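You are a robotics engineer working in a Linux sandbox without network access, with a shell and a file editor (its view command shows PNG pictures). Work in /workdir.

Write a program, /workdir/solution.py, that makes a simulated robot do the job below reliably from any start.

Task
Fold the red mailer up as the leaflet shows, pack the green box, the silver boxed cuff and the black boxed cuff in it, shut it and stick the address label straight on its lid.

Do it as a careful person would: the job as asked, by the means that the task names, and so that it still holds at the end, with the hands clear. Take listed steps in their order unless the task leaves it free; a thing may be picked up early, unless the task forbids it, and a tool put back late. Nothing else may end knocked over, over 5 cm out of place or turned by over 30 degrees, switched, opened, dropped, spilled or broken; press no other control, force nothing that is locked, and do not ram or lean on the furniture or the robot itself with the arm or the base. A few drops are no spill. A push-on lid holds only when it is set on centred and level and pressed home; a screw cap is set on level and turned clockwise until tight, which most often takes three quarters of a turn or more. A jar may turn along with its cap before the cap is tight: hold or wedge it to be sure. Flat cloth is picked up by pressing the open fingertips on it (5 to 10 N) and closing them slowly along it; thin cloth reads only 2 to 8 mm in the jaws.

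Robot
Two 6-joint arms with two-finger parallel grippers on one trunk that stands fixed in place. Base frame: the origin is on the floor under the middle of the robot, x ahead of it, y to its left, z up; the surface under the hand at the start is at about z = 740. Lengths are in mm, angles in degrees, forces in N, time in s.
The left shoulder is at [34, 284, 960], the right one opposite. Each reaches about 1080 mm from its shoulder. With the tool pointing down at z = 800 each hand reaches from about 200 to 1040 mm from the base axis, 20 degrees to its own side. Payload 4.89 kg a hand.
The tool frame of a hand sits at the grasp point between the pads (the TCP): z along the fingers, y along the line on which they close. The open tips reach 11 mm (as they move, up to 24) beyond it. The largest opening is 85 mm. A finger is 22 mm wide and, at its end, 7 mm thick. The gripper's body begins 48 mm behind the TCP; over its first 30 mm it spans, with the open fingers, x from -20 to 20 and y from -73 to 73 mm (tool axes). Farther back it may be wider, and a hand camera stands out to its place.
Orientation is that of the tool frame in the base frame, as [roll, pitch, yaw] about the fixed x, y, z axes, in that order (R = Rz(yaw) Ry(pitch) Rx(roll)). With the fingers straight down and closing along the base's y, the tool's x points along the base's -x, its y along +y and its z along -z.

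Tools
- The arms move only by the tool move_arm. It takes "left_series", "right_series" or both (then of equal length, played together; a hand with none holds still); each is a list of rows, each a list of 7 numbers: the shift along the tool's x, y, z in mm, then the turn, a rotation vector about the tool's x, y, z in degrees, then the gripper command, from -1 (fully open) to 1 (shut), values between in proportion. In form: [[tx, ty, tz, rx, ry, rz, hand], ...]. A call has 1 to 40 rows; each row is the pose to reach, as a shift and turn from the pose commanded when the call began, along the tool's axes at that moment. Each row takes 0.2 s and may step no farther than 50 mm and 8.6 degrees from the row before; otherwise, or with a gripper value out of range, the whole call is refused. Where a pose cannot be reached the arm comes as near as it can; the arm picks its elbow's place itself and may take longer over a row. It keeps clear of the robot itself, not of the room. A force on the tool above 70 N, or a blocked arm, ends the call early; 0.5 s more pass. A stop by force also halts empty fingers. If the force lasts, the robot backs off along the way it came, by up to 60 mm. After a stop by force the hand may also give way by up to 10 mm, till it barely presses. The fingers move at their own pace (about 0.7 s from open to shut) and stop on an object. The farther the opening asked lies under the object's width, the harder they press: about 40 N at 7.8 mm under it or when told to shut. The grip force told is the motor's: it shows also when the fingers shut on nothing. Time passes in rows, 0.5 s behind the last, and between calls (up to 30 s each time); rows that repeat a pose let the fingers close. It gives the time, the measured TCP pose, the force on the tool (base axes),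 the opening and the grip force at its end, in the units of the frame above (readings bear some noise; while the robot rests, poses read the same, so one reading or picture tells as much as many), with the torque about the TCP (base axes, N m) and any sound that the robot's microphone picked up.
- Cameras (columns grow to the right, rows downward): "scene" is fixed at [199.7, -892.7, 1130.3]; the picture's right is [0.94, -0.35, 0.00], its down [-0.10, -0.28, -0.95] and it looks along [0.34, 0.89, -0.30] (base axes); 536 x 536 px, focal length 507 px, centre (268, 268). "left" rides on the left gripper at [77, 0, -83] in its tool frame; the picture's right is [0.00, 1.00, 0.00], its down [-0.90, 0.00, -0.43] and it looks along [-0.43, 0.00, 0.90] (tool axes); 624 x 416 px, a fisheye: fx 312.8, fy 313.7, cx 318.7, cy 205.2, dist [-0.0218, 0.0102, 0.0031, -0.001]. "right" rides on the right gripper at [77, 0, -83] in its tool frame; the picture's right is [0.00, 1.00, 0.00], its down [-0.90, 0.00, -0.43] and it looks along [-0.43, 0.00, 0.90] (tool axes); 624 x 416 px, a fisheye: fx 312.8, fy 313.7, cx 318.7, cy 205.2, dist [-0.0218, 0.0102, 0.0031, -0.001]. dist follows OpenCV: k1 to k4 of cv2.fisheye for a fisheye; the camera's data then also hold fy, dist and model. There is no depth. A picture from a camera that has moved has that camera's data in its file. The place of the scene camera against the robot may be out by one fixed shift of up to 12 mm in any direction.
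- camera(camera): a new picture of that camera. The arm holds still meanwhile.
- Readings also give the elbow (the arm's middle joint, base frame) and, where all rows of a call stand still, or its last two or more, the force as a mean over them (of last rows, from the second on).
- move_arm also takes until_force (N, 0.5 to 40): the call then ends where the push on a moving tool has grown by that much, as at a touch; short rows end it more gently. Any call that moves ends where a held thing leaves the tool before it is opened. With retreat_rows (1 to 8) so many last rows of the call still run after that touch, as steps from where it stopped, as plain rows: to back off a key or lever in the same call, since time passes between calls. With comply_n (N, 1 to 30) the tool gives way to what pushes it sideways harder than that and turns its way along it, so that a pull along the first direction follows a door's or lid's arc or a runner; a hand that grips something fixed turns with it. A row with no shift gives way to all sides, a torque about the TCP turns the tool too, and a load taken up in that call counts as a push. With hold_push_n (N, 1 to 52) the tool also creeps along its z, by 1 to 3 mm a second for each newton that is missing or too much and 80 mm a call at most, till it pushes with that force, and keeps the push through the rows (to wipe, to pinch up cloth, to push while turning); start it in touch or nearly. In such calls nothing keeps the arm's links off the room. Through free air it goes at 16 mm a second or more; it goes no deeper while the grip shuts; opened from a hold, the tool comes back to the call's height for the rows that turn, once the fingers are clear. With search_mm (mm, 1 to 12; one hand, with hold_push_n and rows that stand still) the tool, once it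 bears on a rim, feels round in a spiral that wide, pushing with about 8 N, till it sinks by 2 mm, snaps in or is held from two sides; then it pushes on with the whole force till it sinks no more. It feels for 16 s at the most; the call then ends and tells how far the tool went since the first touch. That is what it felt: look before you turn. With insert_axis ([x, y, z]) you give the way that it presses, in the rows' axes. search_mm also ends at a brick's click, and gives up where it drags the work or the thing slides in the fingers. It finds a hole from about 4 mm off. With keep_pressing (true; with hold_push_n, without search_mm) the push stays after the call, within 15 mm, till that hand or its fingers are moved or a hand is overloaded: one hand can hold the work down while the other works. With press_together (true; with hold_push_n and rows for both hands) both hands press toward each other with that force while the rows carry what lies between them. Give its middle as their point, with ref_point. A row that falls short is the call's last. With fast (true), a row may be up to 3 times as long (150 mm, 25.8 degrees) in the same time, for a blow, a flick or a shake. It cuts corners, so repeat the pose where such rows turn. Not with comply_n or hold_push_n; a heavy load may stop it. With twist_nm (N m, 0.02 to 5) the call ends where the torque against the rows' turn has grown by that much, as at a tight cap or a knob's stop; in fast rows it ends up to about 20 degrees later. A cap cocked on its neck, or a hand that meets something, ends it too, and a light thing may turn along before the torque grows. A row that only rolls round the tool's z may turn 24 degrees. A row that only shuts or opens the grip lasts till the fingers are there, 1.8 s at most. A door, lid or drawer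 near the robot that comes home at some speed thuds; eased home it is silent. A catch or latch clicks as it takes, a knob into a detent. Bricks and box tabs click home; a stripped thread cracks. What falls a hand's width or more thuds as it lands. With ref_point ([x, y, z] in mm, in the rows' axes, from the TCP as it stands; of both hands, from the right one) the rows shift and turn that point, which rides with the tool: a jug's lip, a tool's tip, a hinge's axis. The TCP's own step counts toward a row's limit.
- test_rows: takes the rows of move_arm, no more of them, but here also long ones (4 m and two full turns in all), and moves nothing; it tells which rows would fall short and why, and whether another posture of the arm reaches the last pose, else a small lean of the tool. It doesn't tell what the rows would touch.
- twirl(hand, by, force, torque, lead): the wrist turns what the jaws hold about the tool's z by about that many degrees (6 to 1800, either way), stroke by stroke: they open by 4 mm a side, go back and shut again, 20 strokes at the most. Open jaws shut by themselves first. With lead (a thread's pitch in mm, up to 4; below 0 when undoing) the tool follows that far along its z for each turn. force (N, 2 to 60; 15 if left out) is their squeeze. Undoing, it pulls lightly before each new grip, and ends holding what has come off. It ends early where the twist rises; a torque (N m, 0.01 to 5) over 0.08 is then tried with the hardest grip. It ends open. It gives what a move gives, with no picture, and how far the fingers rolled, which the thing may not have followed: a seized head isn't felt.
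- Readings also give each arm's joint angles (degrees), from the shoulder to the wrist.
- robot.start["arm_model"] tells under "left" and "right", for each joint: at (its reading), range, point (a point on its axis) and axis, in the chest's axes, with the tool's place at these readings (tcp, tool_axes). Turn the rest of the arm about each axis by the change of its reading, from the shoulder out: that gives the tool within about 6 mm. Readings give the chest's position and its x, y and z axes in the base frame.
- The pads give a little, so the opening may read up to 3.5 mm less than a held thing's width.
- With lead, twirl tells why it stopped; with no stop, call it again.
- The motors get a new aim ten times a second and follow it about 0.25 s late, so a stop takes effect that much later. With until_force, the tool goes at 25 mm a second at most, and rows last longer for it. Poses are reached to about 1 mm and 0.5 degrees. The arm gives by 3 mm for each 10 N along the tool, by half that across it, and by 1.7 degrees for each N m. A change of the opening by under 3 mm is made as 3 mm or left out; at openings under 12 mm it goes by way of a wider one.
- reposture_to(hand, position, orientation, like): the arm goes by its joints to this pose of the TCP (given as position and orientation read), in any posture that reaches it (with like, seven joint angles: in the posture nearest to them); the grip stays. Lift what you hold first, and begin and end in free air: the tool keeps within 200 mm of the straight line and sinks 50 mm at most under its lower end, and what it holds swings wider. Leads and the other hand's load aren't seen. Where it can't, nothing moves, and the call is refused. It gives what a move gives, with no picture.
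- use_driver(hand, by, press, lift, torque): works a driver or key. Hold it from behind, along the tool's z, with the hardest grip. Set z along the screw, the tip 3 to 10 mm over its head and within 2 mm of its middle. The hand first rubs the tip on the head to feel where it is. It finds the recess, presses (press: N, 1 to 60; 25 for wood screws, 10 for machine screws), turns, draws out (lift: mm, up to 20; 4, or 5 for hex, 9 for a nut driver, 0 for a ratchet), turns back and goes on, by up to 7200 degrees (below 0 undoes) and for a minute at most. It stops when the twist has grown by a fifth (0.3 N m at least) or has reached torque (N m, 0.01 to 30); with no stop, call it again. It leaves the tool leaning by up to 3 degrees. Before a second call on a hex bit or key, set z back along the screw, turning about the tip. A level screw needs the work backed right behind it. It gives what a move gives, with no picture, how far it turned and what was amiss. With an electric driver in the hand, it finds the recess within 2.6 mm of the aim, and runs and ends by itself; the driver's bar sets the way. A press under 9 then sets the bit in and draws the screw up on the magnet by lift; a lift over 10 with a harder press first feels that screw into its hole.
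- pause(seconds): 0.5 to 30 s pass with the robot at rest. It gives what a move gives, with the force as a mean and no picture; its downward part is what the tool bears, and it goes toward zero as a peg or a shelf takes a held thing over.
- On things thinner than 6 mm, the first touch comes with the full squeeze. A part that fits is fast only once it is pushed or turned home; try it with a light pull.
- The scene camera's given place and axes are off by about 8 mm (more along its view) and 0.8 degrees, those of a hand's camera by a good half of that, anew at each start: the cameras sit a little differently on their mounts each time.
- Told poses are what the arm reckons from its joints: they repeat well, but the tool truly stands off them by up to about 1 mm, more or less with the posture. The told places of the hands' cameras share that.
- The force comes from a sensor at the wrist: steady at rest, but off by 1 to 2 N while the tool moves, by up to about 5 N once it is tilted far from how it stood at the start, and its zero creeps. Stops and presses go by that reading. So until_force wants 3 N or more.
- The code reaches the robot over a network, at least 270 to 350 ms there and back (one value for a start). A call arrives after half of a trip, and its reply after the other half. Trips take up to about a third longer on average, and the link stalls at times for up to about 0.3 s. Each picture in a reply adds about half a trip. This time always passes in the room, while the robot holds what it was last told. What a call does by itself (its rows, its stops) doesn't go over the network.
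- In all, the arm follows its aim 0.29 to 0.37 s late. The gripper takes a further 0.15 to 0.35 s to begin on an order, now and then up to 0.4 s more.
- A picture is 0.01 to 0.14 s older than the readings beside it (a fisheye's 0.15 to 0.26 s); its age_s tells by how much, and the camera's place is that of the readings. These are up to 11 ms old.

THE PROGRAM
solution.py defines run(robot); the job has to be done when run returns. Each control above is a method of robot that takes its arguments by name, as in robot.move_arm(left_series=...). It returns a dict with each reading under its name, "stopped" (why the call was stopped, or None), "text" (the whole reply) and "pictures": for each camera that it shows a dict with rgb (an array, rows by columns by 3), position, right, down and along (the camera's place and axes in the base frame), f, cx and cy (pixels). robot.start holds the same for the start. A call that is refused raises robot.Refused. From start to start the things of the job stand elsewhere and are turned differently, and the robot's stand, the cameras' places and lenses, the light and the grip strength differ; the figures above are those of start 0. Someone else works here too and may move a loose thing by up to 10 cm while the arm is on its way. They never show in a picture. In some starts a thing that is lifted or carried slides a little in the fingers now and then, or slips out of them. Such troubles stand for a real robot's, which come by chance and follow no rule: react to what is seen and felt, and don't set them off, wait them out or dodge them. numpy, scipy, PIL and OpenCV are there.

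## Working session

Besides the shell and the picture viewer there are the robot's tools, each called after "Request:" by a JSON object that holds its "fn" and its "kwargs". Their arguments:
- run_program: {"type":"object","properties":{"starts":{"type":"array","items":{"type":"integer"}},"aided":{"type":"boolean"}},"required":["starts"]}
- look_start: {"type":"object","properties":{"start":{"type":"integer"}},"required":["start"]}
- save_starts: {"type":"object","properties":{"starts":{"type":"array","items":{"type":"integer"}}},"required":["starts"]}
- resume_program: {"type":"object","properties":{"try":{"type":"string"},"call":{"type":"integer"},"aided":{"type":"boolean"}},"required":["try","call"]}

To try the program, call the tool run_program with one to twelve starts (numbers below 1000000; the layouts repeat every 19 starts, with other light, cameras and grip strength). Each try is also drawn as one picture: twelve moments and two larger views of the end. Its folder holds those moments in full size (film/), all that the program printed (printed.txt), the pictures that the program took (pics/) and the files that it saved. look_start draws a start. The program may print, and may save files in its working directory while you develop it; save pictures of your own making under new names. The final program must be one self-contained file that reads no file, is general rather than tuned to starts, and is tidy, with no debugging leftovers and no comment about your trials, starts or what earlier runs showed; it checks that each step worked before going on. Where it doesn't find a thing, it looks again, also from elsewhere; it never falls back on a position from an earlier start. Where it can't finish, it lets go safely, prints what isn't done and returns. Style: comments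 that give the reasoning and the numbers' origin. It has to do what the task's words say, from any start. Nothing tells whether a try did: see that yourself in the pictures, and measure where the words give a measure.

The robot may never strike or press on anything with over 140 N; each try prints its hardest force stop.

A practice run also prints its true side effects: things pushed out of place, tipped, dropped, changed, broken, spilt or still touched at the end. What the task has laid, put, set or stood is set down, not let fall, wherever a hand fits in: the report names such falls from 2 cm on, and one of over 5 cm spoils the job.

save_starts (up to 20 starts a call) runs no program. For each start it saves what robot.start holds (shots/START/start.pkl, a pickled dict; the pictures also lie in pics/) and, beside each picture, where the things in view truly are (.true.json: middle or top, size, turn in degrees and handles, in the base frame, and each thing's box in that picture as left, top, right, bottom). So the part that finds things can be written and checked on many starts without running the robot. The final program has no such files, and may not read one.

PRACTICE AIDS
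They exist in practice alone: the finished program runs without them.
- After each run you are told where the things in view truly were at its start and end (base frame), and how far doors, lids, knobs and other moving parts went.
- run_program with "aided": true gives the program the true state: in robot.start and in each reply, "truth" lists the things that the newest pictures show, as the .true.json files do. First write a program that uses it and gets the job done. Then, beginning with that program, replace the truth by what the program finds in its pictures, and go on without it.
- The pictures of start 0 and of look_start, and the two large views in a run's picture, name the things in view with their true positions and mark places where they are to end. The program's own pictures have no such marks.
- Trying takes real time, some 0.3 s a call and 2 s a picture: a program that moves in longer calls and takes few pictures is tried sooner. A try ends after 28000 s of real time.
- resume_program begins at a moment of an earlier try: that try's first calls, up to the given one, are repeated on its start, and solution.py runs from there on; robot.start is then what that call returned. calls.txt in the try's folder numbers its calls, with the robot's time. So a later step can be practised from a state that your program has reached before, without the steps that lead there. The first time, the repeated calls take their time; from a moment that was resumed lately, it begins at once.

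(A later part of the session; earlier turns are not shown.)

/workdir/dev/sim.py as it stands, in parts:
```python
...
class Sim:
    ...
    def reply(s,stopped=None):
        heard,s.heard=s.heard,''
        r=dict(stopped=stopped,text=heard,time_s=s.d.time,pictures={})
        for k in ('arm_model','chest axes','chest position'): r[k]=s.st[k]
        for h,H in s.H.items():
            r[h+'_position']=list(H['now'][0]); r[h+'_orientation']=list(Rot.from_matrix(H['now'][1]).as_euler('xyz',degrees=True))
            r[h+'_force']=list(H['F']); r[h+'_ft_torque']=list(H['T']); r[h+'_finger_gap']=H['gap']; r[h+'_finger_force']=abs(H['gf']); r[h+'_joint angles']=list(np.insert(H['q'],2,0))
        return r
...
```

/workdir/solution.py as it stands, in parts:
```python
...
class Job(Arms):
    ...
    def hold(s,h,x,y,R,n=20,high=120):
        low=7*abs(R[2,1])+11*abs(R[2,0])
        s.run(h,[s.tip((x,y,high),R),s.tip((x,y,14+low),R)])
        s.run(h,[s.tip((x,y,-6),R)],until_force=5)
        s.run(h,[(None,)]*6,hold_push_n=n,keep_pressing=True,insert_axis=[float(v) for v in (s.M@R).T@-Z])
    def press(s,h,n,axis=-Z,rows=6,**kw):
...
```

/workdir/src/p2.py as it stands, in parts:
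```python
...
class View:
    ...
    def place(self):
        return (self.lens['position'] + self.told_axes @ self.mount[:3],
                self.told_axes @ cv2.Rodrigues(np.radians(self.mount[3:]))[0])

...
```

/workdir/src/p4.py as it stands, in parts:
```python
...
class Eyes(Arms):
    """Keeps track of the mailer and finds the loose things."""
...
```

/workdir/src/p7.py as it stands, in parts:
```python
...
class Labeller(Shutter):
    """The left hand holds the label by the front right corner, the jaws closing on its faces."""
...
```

```bash
cd /workdir && cat src/p6.py src/p7.py
```

```text
# ----------------------------------------------------------------------------------------- packing

class Packer(Folder):
    """Things are carried 15 mm over the table where they can be, so that a slip does no harm."""

    def in_tray(self, place):
        return (np.abs((vec(*place[:2], TABLE) - self.origin) @ self.axes)[:2] < (HALF_DEPTH, 113)).all()

    def plan_grip(self, thing):
        """Orientation, width between the jaws and fingertip height of a grip that the arm can reach.

        Close to the robot's body the hand has to lean away from it, about its closing direction.
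        """
        length, width, top = thing.size
        floor = 3 if self.in_tray(thing.place) else 0
        for tilt in (0, 15, 25):
            for across, turn in [(width, 0)] + [(length, 90)] * (tilt > 0 and length < 70):
                yaw = (thing.place[2] + turn + 90) % 180 - 90
                for height in floor + 0.2 * tilt + vec(*thing.heights):
                    for R in (lean(yaw=yaw), lean(yaw=yaw - np.copysign(180, yaw))):
                        R = rot(R[:, 1], tilt * np.sign(R[1, 1])) @ R
                        position, now, gap = self.aim[thing.hand]
                        if self.reaches(thing.hand, (position, blend(now, R, 0.5), gap), *[
                                (vec(*thing.place[:2], TABLE + z) - R[:, 2] * tip_reach(across), R, gap)
                                for z in (top + 50, height - 2)]):
                            return R, across, height
        raise Trouble(f'the {thing.name} is out of reach')

    def grasp(self, thing):
        """Look, come close, look again in case the thing was moved meanwhile, and grip it."""
        hand, top = thing.hand, thing.size[2]
        margin = 24
        for _ in range(6):
            self.rise(hand, top + 125)
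            # The camera is on the robot's side of the hand, so it also sees from farther out.
            for out in (0, 50, 100):
                above = vec(thing.place[0] + out, thing.place[1], TABLE + top + 125), None, min(85, thing.size[1] + 24)
                if self.reaches(hand, (above[0], self.aim[hand][1], above[2])):
                    self.move(hand, (vec(*above[0][:2], self.aim[hand][0][2]), None, above[2]), above)
                    break
            self.find(thing)
            R, across, height = self.plan_grip(thing)
            planned, opening = thing.place, min(85, across + margin)

            def at(z):
                return vec(*thing.place[:2], TABLE + z) - R[:, 2] * tip_reach(across), R, opening

            self.move(hand, at(self.aim[hand][0][2] - TABLE - tip_reach(across)), at(top + 15), step=25)
            self.find(thing)
            if np.linalg.norm(thing.place[:2] - planned[:2]) > 8 or self.aim[hand][0][2] > TABLE + 200:
                continue
            self.move(hand, at(top + 15))
            if self.move(hand, at(height), until_force=4):
                # A finger has met a neighbour: go again with the jaws less wide.
                margin = 10
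                continue
            # 6 mm under the width makes about 30 N.
            self.move(hand, jaws(across - 6), STAY)
            if abs(self.gap(hand) - across) < 3.5:
                return across
            self.move(hand, jaws(opening), STAY)
        raise Trouble(f'the {thing.name} cannot be gripped')

    def bring(self, thing, route):
        """Carry a thing through the legs of (x, y, lift, yaw) that route yields, and set it down.

        route is told whether the hand is upright. Returns False if the thing slipped out on the way.
        """
        hand, across = thing.hand, self.grasp(thing)
        position, R, _ = self.aim[hand]
        offset = position - vec(*thing.place[:2], TABLE + 3 * self.in_tray(thing.place))
        # The thing looks the same after half a turn; count its yaw as near the hand's as can be.
        hand_yaw = lean_of(R)[2]
        yaw = hand_yaw + (thing.place[2] - hand_yaw + 90) % 180 - 90
        if across == thing.size[1]:
            yaw = hand_yaw

        def carry(leg, **options):
            turns = [rot(Z, (yaw if goal[3] is None else goal[3]) - yaw) for goal in leg]
            touched = self.move(hand, *[(vec(*goal[:2], TABLE + goal[2]) + turn @ offset, turn @ R, None)
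                                        for goal, turn in zip(leg, turns)], **options)
            if self.gap(hand) < across - 4:
                raise Slip(f'the {thing.name} slipped out')
            return touched

        self.carrying = hand, thing.name
        try:
            carry([(*thing.place[:2], 15, None)], step=5)
            for leg in route(R[2, 2] < -0.99):
                carry(leg, step=25)
            x, y, _, turn = leg[-1]
            if not carry([(x, y, -10, turn)], until_force=4):
                raise Trouble(f'nothing bears the {thing.name}')
            self.move(hand, jaws(across + 12), STAY)
            arrived = True
        except Slip as slip:
            print(slip)
            arrived = False
        self.carrying = None
        thing.place = vec(*self.pose(hand)[0][:2], 0)
        self.rise(hand, 175)
        return arrived

    def free_spots(self):
        """Two bare spots of table beyond the blank's right flap, for the cuffs to wait on."""
        self.move('right', (vec(580, -560, TABLE + 300), DOWN, 85))
        view, around = self.view('right'), np.linspace(-55, 55, 12)
        spots = []
        for spot in ((540, -630), (690, -630), (390, -630), (540, -760), (690, -760)):
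            rgb = view.sample(view.project(grid((*spot, 0), around, around, 0)))
            if np.sum(wood(rgb) > 0) > max(40, 0.85 * np.sum(black(rgb) < 0)):
                spots.append(spot)
        if len(spots) < 2:
            raise Trouble('there is no room to put the cuffs aside')
        return sorted(spots[:2])

    def clear_table(self):
        """The cuffs stand where the right arm has to fold, so they are put aside first."""
        self.play({hand: [(vec(520, side * 300, TABLE + 280), DOWN, 85)] for side, hand in HAND.items()})
        for cuff in self.cuffs:
            self.find(cuff)
        # Near goes to near, and the outer cuff first, so that neither crosses the other's way.
        plan = zip(sorted(self.cuffs, key=lambda cuff: cuff.place[0]), self.free_spots())
        for cuff, spot in sorted(plan, key=lambda pair: pair[0].place[1]):
            if not any(self.bring(cuff, lambda upright: [[(*spot, 15, 0)]]) for _ in range(4)):
                raise Trouble('a cuff keeps slipping')
            self.find(cuff)
        self.cuffs.sort(key=lambda cuff: -cuff.shine)
        self.cuffs[0].name, self.cuffs[1].name = 'silver boxed cuff', 'black boxed cuff'

    def put_in(self, thing, x, y):
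        """Set a thing at this spot of the tray's floor, its length along x, and see that it is there."""
        side = 1 if thing.hand == 'left' else -1

        def spot(x, y, lift):
            return *(self.origin + self.axes @ vec(x, y, 0))[:2], lift, self.place[2]

        def route(upright):
            here = (vec(*thing.place[:2], TABLE) - self.origin) @ self.axes
            if not upright:
                # A leaning hand does not fit the tray: set the thing down where it can be taken upright.
                yield [spot(-60, side * 300, 15)]
                return
            start = (*thing.place[:2], 98, None)
            if side * here[1] > 220:
                # Straight inward first, past the other cuff, and then up beside the tray.
                yield [spot(here[0], side * min(side * here[1], 350), 15), spot(-10, side * 250, 15)]
                start = spot(-10, side * 250, 98)
                self.look()
            yield [start, spot(x, y, 98)]

        for _ in range(5):
            if self.bring(thing, route):
                self.find(thing)
                self.look()
                off = (vec(*thing.place[:2], TABLE) - self.origin) @ self.axes - (x, y, 0)
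                askew = (thing.place[2] - self.place[2] + 90) % 180 - 90
                if (np.abs((off[0], off[1], askew)) < (9, 6, 8)).all():
                    self.rise(thing.hand, 200)
                    self.move(thing.hand, self.tip((-20, side * 230, 200), DOWN, 85))
                    return
        raise Trouble(f'the {thing.name} does not get into its place')

    def pack(self):
        """The green box in the middle and a cuff on either side, clear of the wings and the tuck flap."""
        self.recentre(FOLDING_PLACE)
        self.move('left', (vec(420, 330, TABLE + 260), DOWN, 85))
        self.find(self.green)
        self.put_in(self.green, 12, 0)
        for cuff, y in zip(self.cuffs, (54, -54)):
            self.put_in(cuff, 11, y)


# ---------------------------------------------------------------------------------------- shutting

class Shutter(Packer):
    """Here the lid's slope counts from upright, and is 90 degrees when it is shut."""

    def slope(self):
        return self.angles['back'] + self.angles['lid'] - 90

    @staticmethod
    def on_lid(slope, along, y=0, inside=0):
        c, s = cos_sin(slope)
        return vec(HALF_DEPTH - along * s - inside * c, y, 1.5 + WALL + along * c - inside * s)

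    def on_tuck(self, hand, slope, fold, gap=0, out=0):
        """Jaws on the tuck flap, 32 mm from its crease. The left hand leans out to turn with the flap."""
        flap = rot(Y, -slope - fold)
        R = flap @ lean(0, 35 if hand == 'left' else -12, 90)
        point = self.on_lid(slope, LID, 5 if hand == 'left' else 0) + 32 * flap[:, 2] - out * R[:, 2]
        return *self.tip(point, R)[:2], gap

    def take_tuck(self, hand):
        """Pinch the tuck flap from above and bring the lid upright."""
        slope, fold = self.slope(), self.angles['tuck']
        self.rise(hand, 330)
        self.move(hand, self.on_tuck(hand, slope, fold, 85, 80))
        self.check_unmoved()
        self.move(hand, self.on_tuck(hand, slope, fold, 85))
        self.move(hand, jaws(20))
        self.pinch(hand)
        self.move(hand, self.on_tuck(hand, 0, 0), step=10)
        self.angles.update(back=91, lid=-2, tuck=1)

    def fold_wing(self, side):
        """One hand presses the upright lid down by its flap, and the other sweeps the wing inward."""
        hand, holder = HAND[side], HAND[-side]

        def at(fold, radius=50, up=0):
            c, s = cos_sin(fold)
            along, normal = vec(-s, side * c, 0), vec(c, side * s, 0)
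            R = lean(np.interp(fold, (-40, 0, 90, 180), (25, 14, 0, -15)), side * 50)
            return self.tip(self.on_lid(0, 65 + up, side * 102) + radius * along + clearance(R, normal) * normal, R)

        if self.angles[f'{hand} wing'] > 82:
            return
        self.recentre(LABELLING_PLACE)
        self.take_tuck(holder)
        self.press(holder, 20, keep_pressing=True)
        self.check_unmoved()
        self.rise(hand, 240)
        self.move(hand, at(0, 160, 100), at(-45, 110), at(-45, 55))
        self.move(hand, *map(at, np.linspace(-45, 170, 19)[1:]), STAY, step=30)
        self.move(hand, *map(at, (150, 125, 100, 80, 60)), at(35, 100, 40), step=30)
        self.move(holder, (self.pose(holder)[0] + Z, None, None))
        self.move(holder, jaws(60), STAY)
        self.move(holder, self.on_tuck(holder, 0, 0, 60, 90), self.tip((20, -side * 230, 330), DOWN))
        self.angles.update({'lid': -13, f'{hand} wing': 90})

    def fold_tuck(self):
        """Crease the tuck flap so that it rests at about 55 degrees, while the right hand holds the tray."""
        def at(slope, fold, gap=0, out=0):
            return self.on_tuck('left', slope, fold, gap, out)

        if self.angles['tuck'] > 42:
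            return
        R = lean(-5, -30)
        self.move('right', self.tip((-45, -170, 140), R), self.tip((-40, -113, 100), R, 0, (0, -7)))
        self.check_unmoved()
        if not self.move('right', self.tip((-40, -110, 70), R, 0, (0, -7)), until_force=4):
            raise Trouble('the side wall is not felt')
        self.press('right', 20, keep_pressing=True)
        self.take_tuck('left')
        self.move('left', at(-10, 0), at(-18, 10), *[at(-20, fold) for fold in np.linspace(20, 112, 10)])
        self.move('left', at(-18, 90), at(-15, 75), at(-12, 58))
        self.move('left', jaws(50), STAY)
        self.move('left', at(-12, 58, 50, 90), self.tip((-20, 230, 330), DOWN))
        self.move('right', self.tip((-45, -150, 130), R))
        self.angles.update(lid=-11, tuck=55)

    def shut_lid(self):
        """Take lid and flap between the open jaws, steer the flap behind the front wall and push down."""
        def on_flap(slope, fold, along, tilt):
            """The front finger's pad on the outside of the flap."""
            point = self.on_lid(slope, LID) + rot(Y, -slope - fold) @ vec(1.5, 0, along)
            return self.tip(point, lean(tilt, 0, -90), 85, (0, -42.5))

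        def astride(slope, fold):
            """A finger on either side of the tuck's crease, 40 mm down the wedge that it makes."""
            half = 90 - fold / 2
            R, (c, s) = rot(Y, half - slope) @ lean(yaw=-90), cos_sin(half)
            return self.tip(self.on_lid(slope, LID) + 40 * R[:, 2], R, 2 * (40 * s + 1.5) / c)

        def on_top(slope, along, tilt=0, gap=85):
            """The rear finger's tip on the lid."""
            return self.tip(self.on_lid(slope, along, 0, -1.5), lean(tilt, 0, -90), gap, (0, gap / 2))

        slope = self.slope()
        if slope > 85:
            return
        self.move('right', self.tip((-45, -300, 240), DOWN))
        self.rise('left', 330)
        self.move('left', jaws(85), self.tip((20, 0, 340), lean(yaw=-90), 85))
        self.check_unmoved()
        self.move('left', on_flap(slope, 30, 75, 0), on_flap(slope, 55, 52, 0))
        self.move('left', on_flap(slope + 5, 75, 50, 5), on_flap(0, 90, 48, 15), on_flap(5, 105, 48, 22))
        # Folded to 116 degrees, the flap's edge passes inside the front wall.
        self.move('left', astride(10, 110), astride(15, 115))
        self.move('left', *[astride(angle, 116) for angle in (20, 25, 30, 35, 40, 45, 50, 55, 58, 61, 63)])
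        self.move('left', on_top(65, 84, -28, 62), on_top(68, 88, -20, 75), on_top(72, 95, -10),
                  on_top(80, 100), on_top(88, 100), on_top(92, 100), STAY)
        self.move('left', on_top(88, 100), on_top(80, 100), on_top(70, 100))
        self.angles.update(lid=90, tuck=89, front=90)

    def shut(self):
        self.inspect('lid')
        for side, hand in HAND.items():
            self.make_sure({'lid': (-30, 10), f'{hand} wing': (82, 103)}, self.fold_wing, side)
        self.make_sure({'lid': (-30, 10), 'tuck': (42, 75)}, self.fold_tuck)
        self.make_sure({'lid': (86, 96)}, self.shut_lid)


# --------------------------------------------------------------------------------------- labelling

LID_TOP = 82.0                      # height of the shut lid's upper face
LABEL_SPOT = vec(0, -24, 0)         # where the leaflet shows the label's middle, in the mailer frame


class Labeller(Shutter):
    """The left hand holds the label by the front right corner, the jaws closing on its faces."""

    @staticmethod
    def at_label(place, x, height, gap=0, tilt=55):
        """The lower fingertip at this point of the label's frame, in line with that corner."""
        axes = rot(Z, place[2])
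        R = axes @ lean(-tilt, 0, -90)
        return vec(*place[:2], TABLE) + axes @ vec(x, -39, height) - R @ vec(0, -gap / 2, tip_reach(gap)), R, gap

    def peel(self):
        """Slide a finger under the overhang, fold the front third up, pinch it and lift the label off."""
        self.move('left', (vec(540, 300, TABLE + 280), DOWN, 85))
        place = self.find_label()
        self.move('left', (vec(*place[:2], TABLE + 220), lean(yaw=place[2]), 85))
        place = self.find_label()

        def at(*point):
            return self.at_label(place, *point)

        def raised(tilt, radius=11, gap=0, up=0):
            """On the front third, which bends up about a line 17 mm short of the middle."""
            c, s = cos_sin(90 - tilt)
            return at(-LABEL / 6 - radius * c, FEEDER[2] + radius * s + up, gap, tilt)

        self.move('left', at(-60, 220, 24, 0), at(-87, 110, 24))
        self.move('left', at(-72, 68, 24))
        model, views = sheet(FEEDER[2]), [self.view('left')]
        seen = fit(model, place, vec(8, 8, 3), views)
        confirmed, sight = support(model, seen, views, 4)
        if confirmed.sum() < 0.5 * sight.sum() or np.linalg.norm(seen[:2] - place[:2]) > 10:
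            raise Trouble('the label is not where it was')
        self.move('left', at(-40, 68, 24), step=10)
        self.move('left', raised(55, 21, 20), raised(40, 16, 16), raised(30, 11, 16), step=5)
        self.move('left', raised(30), STAY)
        self.move('left', raised(10), step=3, turn=4)
        self.move('left', raised(10, up=35), step=2)
        self.move('left', at(0, 150, 0, 10), step=5)
        self.move('left', at(0, 200, 0, 20), at(-27.7, 200, 0, 60), step=15)
        # The paper reads as 0.3 to 0.4 mm.
        if self.gap('left') < 0.15:
            raise Trouble('the label is not in the fingers')

    def label_on_lid(self):
        """The label's x, y and yaw as the right hand sees it from over the lid."""
        view = self.view('right')
        found = find_patches(sheet(LID_TOP), (LABEL, LABEL), LID_TOP, view)
        found = [f for f in found if f[0] > 0.45 and np.linalg.norm(f[1:3] - self.origin[:2]) < 90]
        if not found:
            raise Trouble('the label is not seen on the lid')
        _, x, y, yaw = found[0]
        return vec(x, y, self.place[2] + (yaw - self.place[2] + 45) % 90 - 45)

    def dab(self, x, y, **options):
        """Press the label down at this point of it. Its glue takes after a second at 10 N."""
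        def at(height):
            return self.tip(LABEL_SPOT + (x, y, height), lean(yaw=90))

        self.move('right', at(max(95, self.tip_point('right')[2])), at(LID_TOP + 8))
        self.move('right', at(LID_TOP - 12), until_force=3, step=2)
        self.press('right', 10, rows=8, **options)

    def stick(self):
        """Lay the label on loosely, steer it straight by sight, and only then press it down."""
        watch = self.tip((33, -64, 215), lean(yaw=90))
        self.move('right', watch)
        self.look()
        goal = vec(*(self.origin + self.axes @ LABEL_SPOT)[:2], self.place[2])
        place = goal

        def at(*point):
            return self.at_label(place, *point)

        def laid(slope, gap=0):
            """The far edge on the lid and the rear two thirds at this slope; 15 mm of the front in the jaws."""
            (c, s), (cj, sj) = cos_sin(slope), cos_sin(35)
            return at(LABEL / 2 - 66.7 * c - 15 * cj, LID_TOP - 0.5 + 66.7 * s + 15 * sj, gap)

        self.move('left', at(-60, 200), at(-40, 170), step=30, turn=5)
        self.move('left', *map(laid, (50, 40, 30, 20, 8)), step=5)
        for _ in range(5):
            seen = self.label_on_lid()
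            if (np.abs(seen - goal) < (1, 1, 0.5)).all():
                break
            turn = goal[2] - seen[2]
            place = vec(*(goal[:2] + rot(Z, turn)[:2, :2] @ (place - seen)[:2]), place[2] + turn)
            self.move('left', laid(8), step=3, turn=3)
        self.dab(33, 0, keep_pressing=True)
        self.move('left', laid(4))
        self.move('left', laid(4, 16), STAY)
        self.move('left', at(-62, LID_TOP + 11.5, 16), at(-100, LID_TOP + 44.5, 16), step=5)
        self.move('right', (self.pose('right')[0] + 20 * Z, None, None))
        self.move('right', self.tip((33, -175, 150), lean(yaw=90)))
        self.move('left', at(-100, LID_TOP + 100, 16, 50), self.tip((-40, 270, 270), DOWN, 16))
        for x, y in ((0, 0), (33, 33), (33, -33), (0, -33), (0, 33), (-33, 33), (-33, 0), (-33, -33)):
            self.move('right', (self.pose('right')[0] + 14 * Z, None, None))
            self.dab(x, y)
        self.rise('right', 215)
        self.move('right', (*watch[:2], 85))
        self.look('lid')
        askew = self.label_on_lid()[2] - self.place[2]
        if abs(askew) > 4 or self.angles['lid'] < 86:
            raise Trouble(f'the label is {askew:.0f} degrees askew and the lid at {self.angles["lid"]:.0f} degrees')

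    def label(self):
        self.move('right', self.tip((-20, -230, 230), DOWN))
        for tries_left in (2, 1, 0):
            try:
                self.peel()
                break
            except Trouble as trouble:
                print(f'peel: {trouble}')
                if not tries_left:
                    raise
                self.withdraw()
        self.stick()


def run(robot):
    job = Labeller(robot)
    steps = [('find the mailer', job.survey), ('put the cuffs aside', job.clear_table),
             ('fold the mailer', job.fold_tray), ('pack it', job.pack), ('shut it', job.shut),
             ('stick the label on', job.label)]
    for number, (_, step) in enumerate(steps):
        try:
            step()
        except (Trouble, robot.Refused) as trouble:
            print(f'Stopped: {trouble}. Not done: {", ".join(name for name, _ in steps[number:])}.')
            job.withdraw()
            return
    print('The mailer is folded, packed, shut and labelled.')
```

```bash
cd /workdir && sed -n 1,200p dev/lib.py; cat dev/data.py dev/ed.py dev/tile.py
```

```text
import numpy as np, cv2, pickle, json, re
from scipy.spatial.transform import Rotation as Rot
np.set_printoptions(precision=1,suppress=True,linewidth=200)
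def rpy(o): return Rot.from_euler('xyz', o, degrees=True).as_matrix()
def rot(axis, deg):
    a=np.array(axis,float); return Rot.from_rotvec(a/np.linalg.norm(a)*np.radians(deg)).as_matrix()
X,Y,Z=np.eye(3)
DOWN=np.diag([-1.,1.,-1.])
def V(*a): return np.array(a,float)
def frame(z,y):
    z=np.array(z,float); z/=np.linalg.norm(z); y=np.array(y,float); y=y-z*(y@z); y/=np.linalg.norm(y)
    return np.column_stack([np.cross(y,z),y,z])
def lean(lx=0,ly=0,yaw=0):
    a=np.hypot(lx,ly)
    return (rot((-ly,lx,0),a) if a else np.eye(3))@rot(Z,yaw)@DOWN
def leaning(R):
    up=-R[:,2]; l=up[:2]/max(np.hypot(*up[:2]),1e-9)*np.degrees(np.arccos(np.clip(up[2],-1,1))); Q=R@DOWN; T=(lean(*l)@DOWN).T@Q
    return V(*l,np.degrees(np.arctan2(T[1,0],T[0,0])))
def angle(A,B): return np.degrees(Rot.from_matrix(A.T@B).magnitude())
def between(A,B,f):
    if angle(A,B)>60: return lean(*((1-f)*leaning(A)+f*leaning(B)))
    return A@Rot.from_rotvec(Rot.from_matrix(A.T@B).as_rotvec()*f).as_matrix()
def gcmd(gap): return float(np.clip(1-2*gap/85,-1,1))
def note(*a):
    with open('log.txt','a') as f: print(*a,file=f)
class Slip(Exception): pass
class Arms:
    only=None
    def __init__(s,robot):
        s.r=robot; s.last=robot.start; s.cmd={}; s.gap={}
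        for h in ('left','right'):
            s.cmd[h]=s.aim(h); g=s.last[h+'_finger_gap']; s.gap[h]=0 if g<4 else min(85,g)
    def pose(s,h): return np.array(s.last[h+'_position'],float), rpy(s.last[h+'_orientation'])
    def aim(s,h):
        p,R=s.pose(h); F=s.force(h); n=np.linalg.norm(F)
        return (p-R@(V(.15,.15,.3)*(R.T@F)) if n>4 else p),R
    def force(s,h): return np.array(s.last[h+'_force'],float)
    def play(s,step=40,turn=8,carry=False,**kw):
        W={h:kw.pop(h) for h in ('left','right') if h in kw}
        n=max(len(w) for w in W.values())
        cur={h:(*s.cmd[h],s.gap[h]) for h in W}; rows={h:[] for h in W}
        for i in range(n):
            nxt={}; m=1
            for h in W:
                w=W[h][min(i,len(W[h])-1)]; w=tuple(w)+(None,)*(3-len(w))
                nxt[h]=tuple(c if v is None else v for c,v in zip(cur[h],w))
                m=max(m,np.ceil(np.linalg.norm(nxt[h][0]-cur[h][0])/step-1e-6),np.ceil(sum(angle(between(cur[h][1],nxt[h][1],k/8),between(cur[h][1],nxt[h][1],(k+1)/8)) for k in range(8))/turn-1e-6))
            for h in W:
                (p0,R0,g0),(p1,R1,g1)=cur[h],nxt[h]
                for k in range(1,int(m)+1): rows[h].append((p0+(p1-p0)*k/m,between(R0,R1,k/m),g0+(g1-g0)*k/m))
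            cur=nxt
        N=len(next(iter(rows.values()))); a=0
        while a<N:
            args={}
            for h in W:
                p0,R0=s.cmd[h]
                args[h+'_series']=[[*map(float,R0.T@(p-p0)),*map(float,Rot.from_matrix(R0.T@R).as_rotvec(degrees=True)),gcmd(g)] for p,R,g in rows[h][a:a+40]]
            s.last=s.r.move_arm(**args,**kw); stop=s.last['stopped']
            for h in W: note(f"  t={s.last['time_s']:.1f} {h} n={len(rows[h][a:a+40])} err={s.pose(h)[0]-rows[h][a:a+40][-1][0]} F={s.force(h)} gap={s.last[h+'_finger_gap']:.1f}/{s.last[h+'_finger_force']:.0f} {list(kw) or ''} {(stop or '')[:70]} {'CLICK' if 'click' in s.last['text'] else ''}")
            for h in W:
                p,R,g=rows[h][a:a+40][-1]; s.gap[h]=g
                q,Q=s.aim(h); free=np.linalg.norm(s.force(h))<4
                s.cmd[h]=(q,Q) if stop or 'hold_push_n' in kw or (free and np.linalg.norm(q-p)>2) else (p,R)
                if not stop and 'hold_push_n' not in kw and (np.linalg.norm(q-p)>8 or angle(Q,R)>8): note(s.last['text']); raise RuntimeError(f'{h} fell short by {q-p}')
                if free and np.linalg.norm(q-p)>2 and not stop and 'hold_push_n' not in kw: note('   resync',q-p)
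            if stop and 'left the tool' in stop and carry: raise Slip()
            if stop and 'left the tool' in stop:
                k=a+int(re.search(r'row (\d+)',stop)[1])-1; note('   go on from',k)
                return s.play(step,turn,**{h:rows[h][k:] for h in W},**kw)
            if stop:
                if 'as much as was asked' not in stop: raise RuntimeError(stop)
                break
            a+=40
        return s.last
    def go(s,h,p=None,R=None,g=None,**kw):
        return s.play(**{h:[(None if p is None else np.array(p,float),R,g)]},**kw)
    def can(s,h,ws):
        p0,R0=s.cmd[h]; rows=[[*map(float,R0.T@(p-p0)),*map(float,Rot.from_matrix(R0.T@R).as_rotvec(degrees=True)),gcmd(g)] for p,R,g in ws]
        r=s.r.test_rows(**{h+'_series':rows}); note('   test',r['text'][:200])
        return 'every row is in reach' in r['text']
    def shot(s,c):
        r=s.r.camera(camera=c); T=r.get('truth',[])
        with open('truth.jsonl','a') as f: print(json.dumps(dict(tag=s.tag,cam=c,truth=T,pos=[float(v) for v in r['pictures'][c]['position']] if r['pictures'] else 0,**{k:v for k,v in s.last.items() if k.startswith(('left_','right_','time'))})),file=f)
        return T
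    tag=''
    def truth(s,cams=('scene',)):
        T={}
        for c in cams:
            for t in s.shot(c): T[t['name'].replace('red mailer ','')]=t
        return T
    def show(s,tag='',cams=('scene',)):
        s.tag=tag; T=s.truth(cams); m=T.get('red mailer')
        ab=lambda n:''.join(w[0] for w in n.split())
        for out in (print,note)[not tag[:1].isupper():]: out(tag,s.last['time_s'],'|',m and (m['centre'],m['yaw'],m['tilt']),' '.join(f"{ab(n)}={t['now']:.0f}" for n,t in sorted(T.items()) if 'now' in t and abs(t['now'])>.5 and (not s.only or ab(n) in s.only)),'| F',s.force('left'),s.force('right'))
        return T
def tipz(gap): return 11-44+np.sqrt(57.5**2-(37-(85.4-gap)/2)**2)
import json,glob,os,numpy as np
from cam import load
def shots(run):
    """camera calls of a try: dicts with tag, cam, truth, readings, file"""
    d=glob.glob(f'/workdir/runs/{run}')[0]; F=sorted(f for f in glob.glob(d+'/pics/*.png') if not os.path.basename(f).startswith('000_')); F.sort(key=lambda f:int(os.path.basename(f).split('_')[0]))
    L=[json.loads(l) for l in open(d+'/truth.jsonl')]
    assert len(F)==len(L),(len(F),len(L))
    for t,f in zip(L,F): t['file']=f; t['T']={k['name'].replace('red mailer ',''):k for k in t['truth']}
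    return L
import re
class Ed:
    def __init__(s,f): s.f=f; s.t=open(f).read()
    def sub(s,a,b):
        assert s.t.count(a)==1,(a,s.t.count(a)); s.t=s.t.replace(a,b); s.save()
    def method(s,name,text):
        m=re.search(r'    def '+name+r'\(.*?(?=\n    def |\n\S|\Z)',s.t,re.S); s.t=s.t[:m.start()]+text.strip('\n')+s.t[m.end():]; s.save()
    def save(s): open(s.f,'w').write(s.t)
import sys,cv2,numpy as np
# usage: tile.py out ncols scale files...
out,nc,sc=sys.argv[1],int(sys.argv[2]),float(sys.argv[3])
ims=[]
for f in sys.argv[4:]:
    im=cv2.imread(f); im=cv2.resize(im,None,fx=sc,fy=sc,interpolation=cv2.INTER_CUBIC if sc>1 else cv2.INTER_AREA)
    cv2.putText(im,f.split('/')[-1],(4,14),0,0.45,(0,255,255),1); ims.append(im)
H=max(i.shape[0] for i in ims); W=max(i.shape[1] for i in ims)
nr=(len(ims)+nc-1)//nc; T=np.zeros((nr*H,nc*W,3),np.uint8)
for k,im in enumerate(ims): T[k//nc*H:k//nc*H+im.shape[0],k%nc*W:k%nc*W+im.shape[1]]=im
cv2.imwrite(out,T)
```

```bash
cd /workdir && cat > src/dbg.py <<'EOF'


# ============================================================ development only
import json, traceback, time as _time, inspect as _inspect
np.set_printoptions(precision=1, suppress=True, linewidth=200)
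def note(*a):
    with open('log.txt', 'a') as f: print(*a, file=f)

class Proxy:
    def __init__(s, r): s.r = r; s.start = r.start; s.Refused = r.Refused; s.last = r.start; s.T = {}; s.n = 0
    def where(s):
        names = [f.function for f in _inspect.stack(0)[2:]]
        return '/'.join(n for n in names[::-1] if n not in ('run', '<module>', 'wrapped', 'move', 'play', 'make_sure', '<listcomp>', '<genexpr>', 'view', 'main', '_run'))[-70:]
    def move_arm(s, **kw):
        r = s.last = s.r.move_arm(**kw); s.n += 1
        opts = {k: v for k, v in kw.items() if not k.endswith('series') and k != 'insert_axis'}
        for h in ('left', 'right'):
            if h + '_series' in kw:
                note(f"  t={r['time_s']:.1f} {s.where()} {h[0]} n={len(kw[h+'_series'])} p={vec(*r[h+'_position'])} F={vec(*r[h+'_force'])} gap={r[h+'_finger_gap']:.1f} {opts or ''} {(r['stopped'] or '')[:60]} {'CLICK' if 'click' in r['text'] else ''} {'THUD' if 'thud' in r['text'] else ''}")
        return r
    def test_rows(s, **kw):
        r = s.r.test_rows(**kw); s.n += 1
        if 'every row is in reach' not in r['text']: note('   test', s.where(), r['text'][:160].replace('\n', ' '))
        return r
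    def camera(s, camera):
        r = s.r.camera(camera=camera); T = r.get('truth', []); s.n += 1
        for t in T: s.T[t['name'].replace('red mailer ', '')] = t
        with open('truth.jsonl', 'a') as f:
            print(json.dumps(dict(tag=s.where(), cam=camera, truth=T, **{k: v for k, v in s.last.items() if k.startswith(('left_', 'right_', 'time'))})), file=f)
        return r

def _ab(n): return ''.join(w[0] for w in n.split())

def dump(job, tag):
    st = dict(tag=tag, time=job.reply['time_s'], n=job.robot.n, place=None if job.place is None else list(map(float, job.place)), angles={k: float(v) for k, v in job.angles.items()},
              mounts={k: v.tolist() for k, v in job.mounts.items()}, gains={k: v.tolist() for k, v in job.gains.items()},
              things=[(t.name, None if t.place is None else list(map(float, t.place)), float(t.shine)) for t in [job.green] + job.cuffs])
    with open('state.jsonl', 'a') as f: print(json.dumps(st), file=f)

def restore(job, st):
    job.place = None if st['place'] is None else vec(*st['place']); job.angles.update(st['angles'])
    for k, v in st['mounts'].items(): job.mounts[k][:] = v
    job.gains = {k: np.array(v, np.float32) for k, v in st['gains'].items()}
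    for t, (n, p, sh) in zip([job.green] + job.cuffs, st['things']): t.name, t.place, t.shine = n, None if p is None else vec(*p), sh

def _wrap(cls, name, before=None, after=None):
    f = getattr(cls, name)
    def wrapped(self, *a, **k):
        if before: before(self, name, a)
        try: r = f(self, *a, **k)
        except Trouble as e:
            note(f'!! {name}{a if name != "make_sure" else ""}: {e}')
            raise
        if after: after(self, name, a, r)
        return r
    wrapped.__name__ = name
    setattr(cls, name, wrapped)

def _step(job, name, a):
    tag = name + ' ' + ' '.join(getattr(x, 'name', str(x)) for x in a if not callable(x))
    note(f"== {tag} t={job.reply['time_s']:.1f} call={job.robot.n}"); dump(job, tag)

def _looked(job, name, a, r):
    T = job.robot.T; m = T.get('red mailer')
    err = m and job.place - vec(*m['centre'][:2], m['yaw'])
    note(f"LOOK t={job.reply['time_s']:.1f} place={job.place} err={err} tilt={m and m['tilt']} agree={job._agree:.2f} seen:", ' '.join(f"{_ab(c)}={job.angles[c]:.0f}" for c in a), '| true:',
         ' '.join(f"{_ab(n)}={t['now']:.0f}" for n, t in sorted(T.items()) if 'now' in t and abs(t['now']) > .5))

def _found(job, name, a, r):
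    t = a[0]; best = None
    for n, k in job.robot.T.items():
        if 'cuff' in n or 'green' in n:
            c = k.get('centre') or k.get('top'); d = t.place[:2] - c[:2]
            if best is None or np.linalg.norm(d) < np.linalg.norm(best[1]): best = n, d, (t.place[2] - k.get('yaw', 0) + 90) % 180 - 90
    note(f"FIND t={job.reply['time_s']:.1f} {t.name} {t.place} shine={t.shine:.2f} ->", best and f'{best[0]} err={best[1]} {best[2]:.1f}')

def _label(job, name, a, r):
    k = [t for n, t in job.robot.T.items() if 'label' in n and 'feeder' not in n]
    note(f"LABEL t={job.reply['time_s']:.1f} {name} {r} true", [(t['name'], t.get('centre') or t.get('top'), t.get('yaw')) for t in k])

_agreement = Eyes.agreement
def _ag(state, views):
    Eyes._agree = _agreement(state, views)
    return Eyes._agree
Eyes.agreement = staticmethod(_ag); Eyes._agree = 0
for _n in ('survey',): _wrap(Eyes, _n, _step, _looked)
_wrap(Eyes, 'look', None, _looked); _wrap(Eyes, 'find', None, _found); _wrap(Eyes, 'find_label', None, _label); _wrap(Labeller, 'label_on_lid', None, _label)
for _c, _ns in ((Folder, 'fold_tray raise_back push_back raise_front fold_ears straighten_walls fold_side latch'), (Packer, 'clear_table pack put_in bring'),
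                (Shutter, 'shut fold_wing fold_tuck shut_lid'), (Labeller, 'label peel stick')):
    for _n in _ns.split(): _wrap(_c, _n, _step)
_run = run
RESUME = None
def run(robot):
    p = Proxy(robot)
    try:
        if RESUME:
            job = Labeller(p); restore(job, RESUME[0]); exec(RESUME[1], globals(), dict(job=job))
        else: _run(p)
    except Exception:
        print(traceback.format_exc()[-1500:])
    print('end', p.last['time_s'], 'calls', p.n)
EOF
cat > dev/build.py <<'EOF'
"""build.py final | dbg | resume RUN TAG[#k] CODE"""
import sys,glob,json,re,os
os.chdir('/workdir')
t='\n'.join(open(f'src/{n}.py').read().strip('\n')+'\n\n' for n in 'p1 p2 p2b p3 p4 p5 p6 p7'.split()).rstrip('\n')+'\n'
m=sys.argv[1]
if m!='final': t+=open('src/dbg.py').read()
if m=='resume':
    d=glob.glob(f'runs/{sys.argv[2]}*')[0]; tag,_,k=sys.argv[3].partition('#')
    S=[s for s in map(json.loads,open(d+'/state.jsonl')) if s['tag'].startswith(tag)]; s=S[int(k or 0)]
    t=t.replace('RESUME = None',f'RESUME = {(s,sys.argv[4])!r}')
    c=[l for l in open(d+'/calls.txt') if f" {s['time']:.1f} s" in l]
    print(d,s['tag'],s['time'],s['n']); print(''.join(c))
open('solution.py','w').write(t); compile(t,'solution.py','exec')
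print(len(t.splitlines()),'lines')
EOF
python dev/build.py dbg && python -c "import solution" && (python -m pyflakes solution.py 2>&1 | head); head -20 runs/071_start14/calls.txt
```

```text
1685 lines
python3.13: No module named pyflakes
1 0.2 s camera
2 0.8 s camera
3 1.2 s camera
4 3.1 s move_arm
5 3.4 s camera
6 3.9 s camera
7 4.3 s camera
8 8.0 s move_arm
9 8.3 s camera
10 8.8 s camera
11 9.3 s camera
12 15.0 s move_arm
13 15.3 s camera
14 15.8 s camera
15 16.3 s camera
16 19.8 s move_arm
17 20.1 s camera
18 20.6 s camera
19 21.1 s camera
20 23.7 s move_arm
```

Request:
{"fn": "run_program", "kwargs": {"starts": [0,9,14], "aided": true}}

```text
start 0: the program ran to its end; ended at 1143 s after 648 calls; force stops 1, the hardest at 70 N; side effects: none; picture: runs/072_start0/film.png
truly, at the start (base frame, mm): red mailer middle [531.0, -30.0, 741.0], turned -89.0 degrees; green box middle [397.0, 284.0, 751.0], turned -23.0 degrees; red mailer inside top [535.0, -30.0, 743.0], turned -89.0 degrees; boxed cuff middle [547.0, -377.0, 774.0], turned 65.0 degrees; boxed cuff middle [730.0, -280.0, 774.0], turned -57.0 degrees; address label middle [614.0, 282.0, 815.0], turned -61.0 degrees; red mailer right inner wall middle [537.0, -268.0, 741.0], turned to 0.0 degrees (shut 90.0, open 0.0); label feeder middle [643.0, 298.0, 777.0], turned -61.0 degrees; red mailer right wall top middle [536.0, -226.0, 741.0], turned to 0.0 degrees (shut 90.0, open 0.0); red mailer left back ear middle [632.0, 113.0, 741.0], turned to 0.0 degrees (shut 90.0, open 0.0); red mailer right outer wall middle [535.0, -183.0, 741.0], turned to -0.0 degrees (shut 90.0, open 0.0); red mailer left lid wing middle [738.0, 107.0, 741.0], turned to 0.0 degrees (shut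 90.0, open 0.0); red mailer left wall top middle [526.0, 166.0, 741.0], turned to 0.0 degrees (shut 90.0, open 0.0); red mailer left inner wall middle [525.0, 208.0, 741.0], turned to 0.0 degrees (shut 90.0, open 0.0); red mailer right front ear middle [430.0, -173.0, 741.0], turned to -0.0 degrees (shut 90.0, open 0.0); red mailer left outer wall middle [527.0, 123.0, 741.0], turned to -0.0 degrees (shut 90.0, open 0.0)
truly, at the end (base frame, mm): address label middle [508.0, -100.0, 820.0], turned -88.0 degrees; red mailer right wall top middle [508.0, -185.0, 820.0], turned to 90.7 degrees (shut 90.0, open 0.0); red mailer lid middle [508.0, -75.0, 818.0], turned to 91.5 degrees (shut 90.0, open 0.0); red mailer right lid wing middle [510.0, -177.0, 788.0], turned to 89.3 degrees (shut 90.0, open 0.0); red mailer right inner wall middle [508.0, -181.0, 781.0], turned to 88.7 degrees (shut 90.0, open 0.0); red mailer right outer wall middle [508.0, -189.0, 781.0], turned to 89.7 degrees (shut 90.0, open 0.0); red mailer back wall middle [573.0, -75.0, 781.0], turned to 90.6 degrees (shut 90.0, open 0.0); red mailer tuck flap middle [444.0, -75.0, 780.0], turned to 88.2 degrees (shut 90.0, open 0.0); red mailer front wall middle [440.0, -75.0, 781.0], turned to 89.4 degrees (shut 90.0, open 0.0); red mailer left wall top middle [507.0, 35.0, 820.0], turned to 93.9 degrees (shut 90.0, open 0.0); red mailer left lid wing middle [508.0, 26.0, 788.0], turned to 91.6 degrees (shut 90.0, open 0.0); red mailer left inner wall middle [507.0, 31.0, 781.0], turned to 85.6 degrees (shut 90.0, open 0.0); red mailer left outer wall middle [507.0, 39.0, 781.0], turned to 89.7 degrees (shut 90.0, open 0.0); label feeder middle [643.0, 298.0, 777.0], turned -61.0 degrees
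truly, parts that move: red mailer right inner wall turns from 90 (shut) to 0 (open) degrees: 0 at the start, 0 to 115.2 on the way, 88.7 at the end; red mailer right wall top turns from 90 (shut) to 0 (open) degrees: 0 at the start, 0 to 90.8 on the way, 90.7 at the end; red mailer left back ear turns from 90 (shut) to 0 (open) degrees: 0 at the start, -78.8 to 164.4 on the way, 89.6 at the end; red mailer right outer wall turns from 90 (shut) to 0 (open) degrees: -0 at the start, -0 to 90.3 on the way, 89.7 at the end; red mailer left lid wing turns from 90 (shut) to 0 (open) degrees: 0 at the start, 0 to 169.5 on the way, 91.6 at the end; red mailer left wall top turns from 90 (shut) to 0 (open) degrees: 0 at the start, 0 to 99.1 on the way, 93.9 at the end; red mailer left inner wall turns from 90 (shut) to 0 (open) degrees: 0 at the start, 0 to 108.9 on the way, 85.6 at the end; red mailer right front ear turns from 90 (shut) to 0 (open) degrees: -0 at the start, -78.9 to 165.9 on the way, 89.6 at the end
fold_side: stopped in row 7 (right hand): the force on the tool passed its limit at 70 N (the readings are from after the stop); the commanded pose is now the measured one
fold_side: creases out of place: {'left outer': 51}
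The mailer is folded, packed, shut and labelled.
end 1139.5 calls 648

start 9: the program ran to its end; ended at 1189 s after 705 calls; force stops 1, the hardest at 70 N; side effects: none; picture: runs/072_start9/film.png
truly, at the start (base frame, mm): red mailer middle [384.0, -27.0, 741.0], turned -95.0 degrees; green box middle [304.0, 323.0, 751.0], turned -159.0 degrees; red mailer inside top [388.0, -28.0, 743.0], turned -95.0 degrees; boxed cuff middle [571.0, -386.0, 774.0], turned 15.0 degrees; boxed cuff middle [318.0, -380.0, 774.0], turned -151.0 degrees; address label middle [547.0, 261.0, 815.0], turned -72.0 degrees; label feeder middle [579.0, 270.0, 777.0], turned -72.0 degrees; red mailer left back ear middle [501.0, 103.0, 741.0], turned to 0.0 degrees (shut 90.0, open 0.0); red mailer left lid wing middle [606.0, 85.0, 741.0], turned to 0.0 degrees (shut 90.0, open 0.0); red mailer left inner wall middle [405.0, 210.0, 741.0], turned to 0.0 degrees (shut 90.0, open 0.0); red mailer left wall top middle [402.0, 168.0, 741.0], turned to 0.0 degrees (shut 90.0, open 0.0); red mailer left outer wall middle [398.0, 125.0, 741.0], turned to -0.0 degrees (shut 90.0, open 0.0); red mailer lid middle [593.0, -47.0, 741.0], turned to -0.0 degrees (shut 90.0, open 0.0); red mailer back wall middle [490.0, -37.0, 741.0], turned to -0.0 degrees (shut 90.0, open 0.0); red mailer right lid wing middle [582.0, -178.0, 741.0], turned to 0.0 degrees (shut 90.0, open 0.0); red mailer tuck flap middle [694.0, -56.0, 741.0], turned to -0.0 degrees (shut 90.0, open 0.0)
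truly, at the end (base frame, mm): address label middle [506.0, -101.0, 820.0], turned -88.0 degrees; red mailer right wall top middle [507.0, -187.0, 820.0], turned to 93.2 degrees (shut 90.0, open 0.0); red mailer lid middle [506.0, -76.0, 818.0], turned to 91.5 degrees (shut 90.0, open 0.0); red mailer right lid wing middle [509.0, -179.0, 788.0], turned to 89.3 degrees (shut 90.0, open 0.0); red mailer right inner wall middle [507.0, -183.0, 781.0], turned to 86.3 degrees (shut 90.0, open 0.0); red mailer right outer wall middle [508.0, -190.0, 781.0], turned to 89.7 degrees (shut 90.0, open 0.0); red mailer back wall middle [571.0, -75.0, 781.0], turned to 90.6 degrees (shut 90.0, open 0.0); red mailer tuck flap middle [441.0, -78.0, 780.0], turned to 88.2 degrees (shut 90.0, open 0.0); red mailer front wall middle [438.0, -78.0, 781.0], turned to 89.4 degrees (shut 90.0, open 0.0); red mailer left wall top middle [502.0, 34.0, 820.0], turned to 93.9 degrees (shut 90.0, open 0.0); red mailer left lid wing middle [504.0, 25.0, 788.0], turned to 90.5 degrees (shut 90.0, open 0.0); red mailer left inner wall middle [503.0, 30.0, 781.0], turned to 85.6 degrees (shut 90.0, open 0.0); red mailer left outer wall middle [502.0, 37.0, 781.0], turned to 89.7 degrees (shut 90.0, open 0.0); label feeder middle [579.0, 270.0, 777.0], turned -72.0 degrees; mailer leaflet middle [894.0, -79.0, 873.0], turned -87.0 degrees
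truly, parts that move: red mailer left back ear turns from 90 (shut) to 0 (open) degrees: 0 at the start, -39.3 to 163.6 on the way, 89.6 at the end; red mailer left lid wing turns from 90 (shut) to 0 (open) degrees: 0 at the start, 0 to 167.7 on the way, 90.5 at the end; red mailer left inner wall turns from 90 (shut) to 0 (open) degrees: 0 at the start, -0.1 to 108.9 on the way, 85.6 at the end; red mailer left wall top turns from 90 (shut) to 0 (open) degrees: 0 at the start, 0 to 99.2 on the way, 93.9 at the end; red mailer left outer wall turns from 90 (shut) to 0 (open) degrees: -0 at the start, -0 to 90.3 on the way, 89.7 at the end; red mailer lid turns from 90 (shut) to 0 (open) degrees: -0 at the start, -59.9 to 91.5 on the way, 91.5 at the end; red mailer back wall turns from 90 (shut) to 0 (open) degrees: -0 at the start, -0 to 161.9 on the way, 90.6 at the end; red mailer right lid wing turns from 90 (shut) to 0 (open) degrees: 0 at the start, -12.2 to 170.3 on the way, 89.3 at the end
raise_front: stopped in row 35 (right hand): the force on the tool passed its limit at 70 N (the readings are from after the stop); the commanded pose is now the measured one
raise_front: creases out of place: {'front': 58}
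straighten_walls: creases out of place: {'back': 82}
fold_side: the tabs do not click
shut_lid: creases out of place: {'lid': 99}
The mailer is folded, packed, shut and labelled.
end 1185.1 calls 705

start 14: the program ran to its end; ended at 1053 s after 591 calls; force stops 0; side effects: none; picture: runs/072_start14/film.png
truly, at the start (base frame, mm): red mailer middle [434.0, 114.0, 741.0], turned -101.0 degrees; green box middle [336.0, 371.0, 751.0], turned -71.0 degrees; red mailer inside top [438.0, 113.0, 743.0], turned -101.0 degrees; boxed cuff middle [572.0, -170.0, 774.0], turned 127.0 degrees; boxed cuff middle [528.0, -321.0, 774.0], turned -136.0 degrees; address label middle [628.0, 382.0, 815.0], turned -79.0 degrees; label feeder middle [660.0, 388.0, 777.0], turned -79.0 degrees; red mailer left inner wall middle [480.0, 347.0, 741.0], turned to 0.0 degrees (shut 90.0, open 0.0); red mailer left wall top middle [472.0, 306.0, 741.0], turned to 0.0 degrees (shut 90.0, open 0.0); red mailer left outer wall middle [464.0, 264.0, 741.0], turned to -0.0 degrees (shut 90.0, open 0.0); red mailer left back ear middle [564.0, 231.0, 741.0], turned to 0.0 degrees (shut 90.0, open 0.0); red mailer right back ear middle [509.0, -44.0, 741.0], turned to 0.0 degrees (shut 90.0, open 0.0); red mailer right lid wing middle [614.0, -57.0, 741.0], turned to 0.0 degrees (shut 90.0, open 0.0); red mailer right inner wall middle [387.0, -120.0, 741.0], turned to 0.0 degrees (shut 90.0, open 0.0); red mailer right wall top middle [395.0, -78.0, 741.0], turned to 0.0 degrees (shut 90.0, open 0.0); red mailer left lid wing middle [666.0, 202.0, 741.0], turned to 0.0 degrees (shut 90.0, open 0.0)
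truly, at the end (base frame, mm): address label middle [503.0, -100.0, 820.0], turned -89.0 degrees; red mailer right wall top middle [503.0, -185.0, 821.0], turned to 88.7 degrees (shut 90.0, open 0.0); red mailer lid middle [503.0, -75.0, 818.0], turned to 91.5 degrees (shut 90.0, open 0.0); red mailer right lid wing middle [505.0, -177.0, 788.0], turned to 89.3 degrees (shut 90.0, open 0.0); red mailer right inner wall middle [503.0, -181.0, 782.0], turned to 90.8 degrees (shut 90.0, open 0.0); red mailer right outer wall middle [503.0, -188.0, 781.0], turned to 89.7 degrees (shut 90.0, open 0.0); red mailer back wall middle [569.0, -74.0, 781.0], turned to 90.6 degrees (shut 90.0, open 0.0); red mailer tuck flap middle [439.0, -75.0, 780.0], turned to 88.2 degrees (shut 90.0, open 0.0); red mailer front wall middle [436.0, -75.0, 781.0], turned to 89.4 degrees (shut 90.0, open 0.0); red mailer left wall top middle [502.0, 36.0, 820.0], turned to 93.5 degrees (shut 90.0, open 0.0); red mailer left lid wing middle [504.0, 27.0, 788.0], turned to 90.1 degrees (shut 90.0, open 0.0); red mailer left inner wall middle [502.0, 32.0, 781.0], turned to 85.9 degrees (shut 90.0, open 0.0); red mailer left outer wall middle [502.0, 39.0, 781.0], turned to 89.7 degrees (shut 90.0, open 0.0); label feeder middle [660.0, 388.0, 777.0], turned -79.0 degrees
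truly, parts that move: red mailer left inner wall turns from 90 (shut) to 0 (open) degrees: 0 at the start, 0 to 109 on the way, 85.9 at the end; red mailer left wall top turns from 90 (shut) to 0 (open) degrees: 0 at the start, 0 to 99.1 on the way, 93.5 at the end; red mailer left outer wall turns from 90 (shut) to 0 (open) degrees: -0 at the start, -0 to 90.3 on the way, 89.7 at the end; red mailer left back ear turns from 90 (shut) to 0 (open) degrees: 0 at the start, -78.8 to 161.2 on the way, 89.6 at the end; red mailer right back ear turns from 90 (shut) to 0 (open) degrees: 0 at the start, -78.8 to 159.1 on the way, 89.6 at the end; red mailer right lid wing turns from 90 (shut) to 0 (open) degrees: 0 at the start, -14.6 to 168.8 on the way, 89.3 at the end; red mailer right inner wall turns from 90 (shut) to 0 (open) degrees: 0 at the start, 0 to 116.7 on the way, 90.8 at the end; red mailer right wall top turns from 90 (shut) to 0 (open) degrees: 0 at the start, 0 to 88.9 on the way, 88.7 at the end
The mailer is folded, packed, shut and labelled.
end 1049.3 calls 591
```

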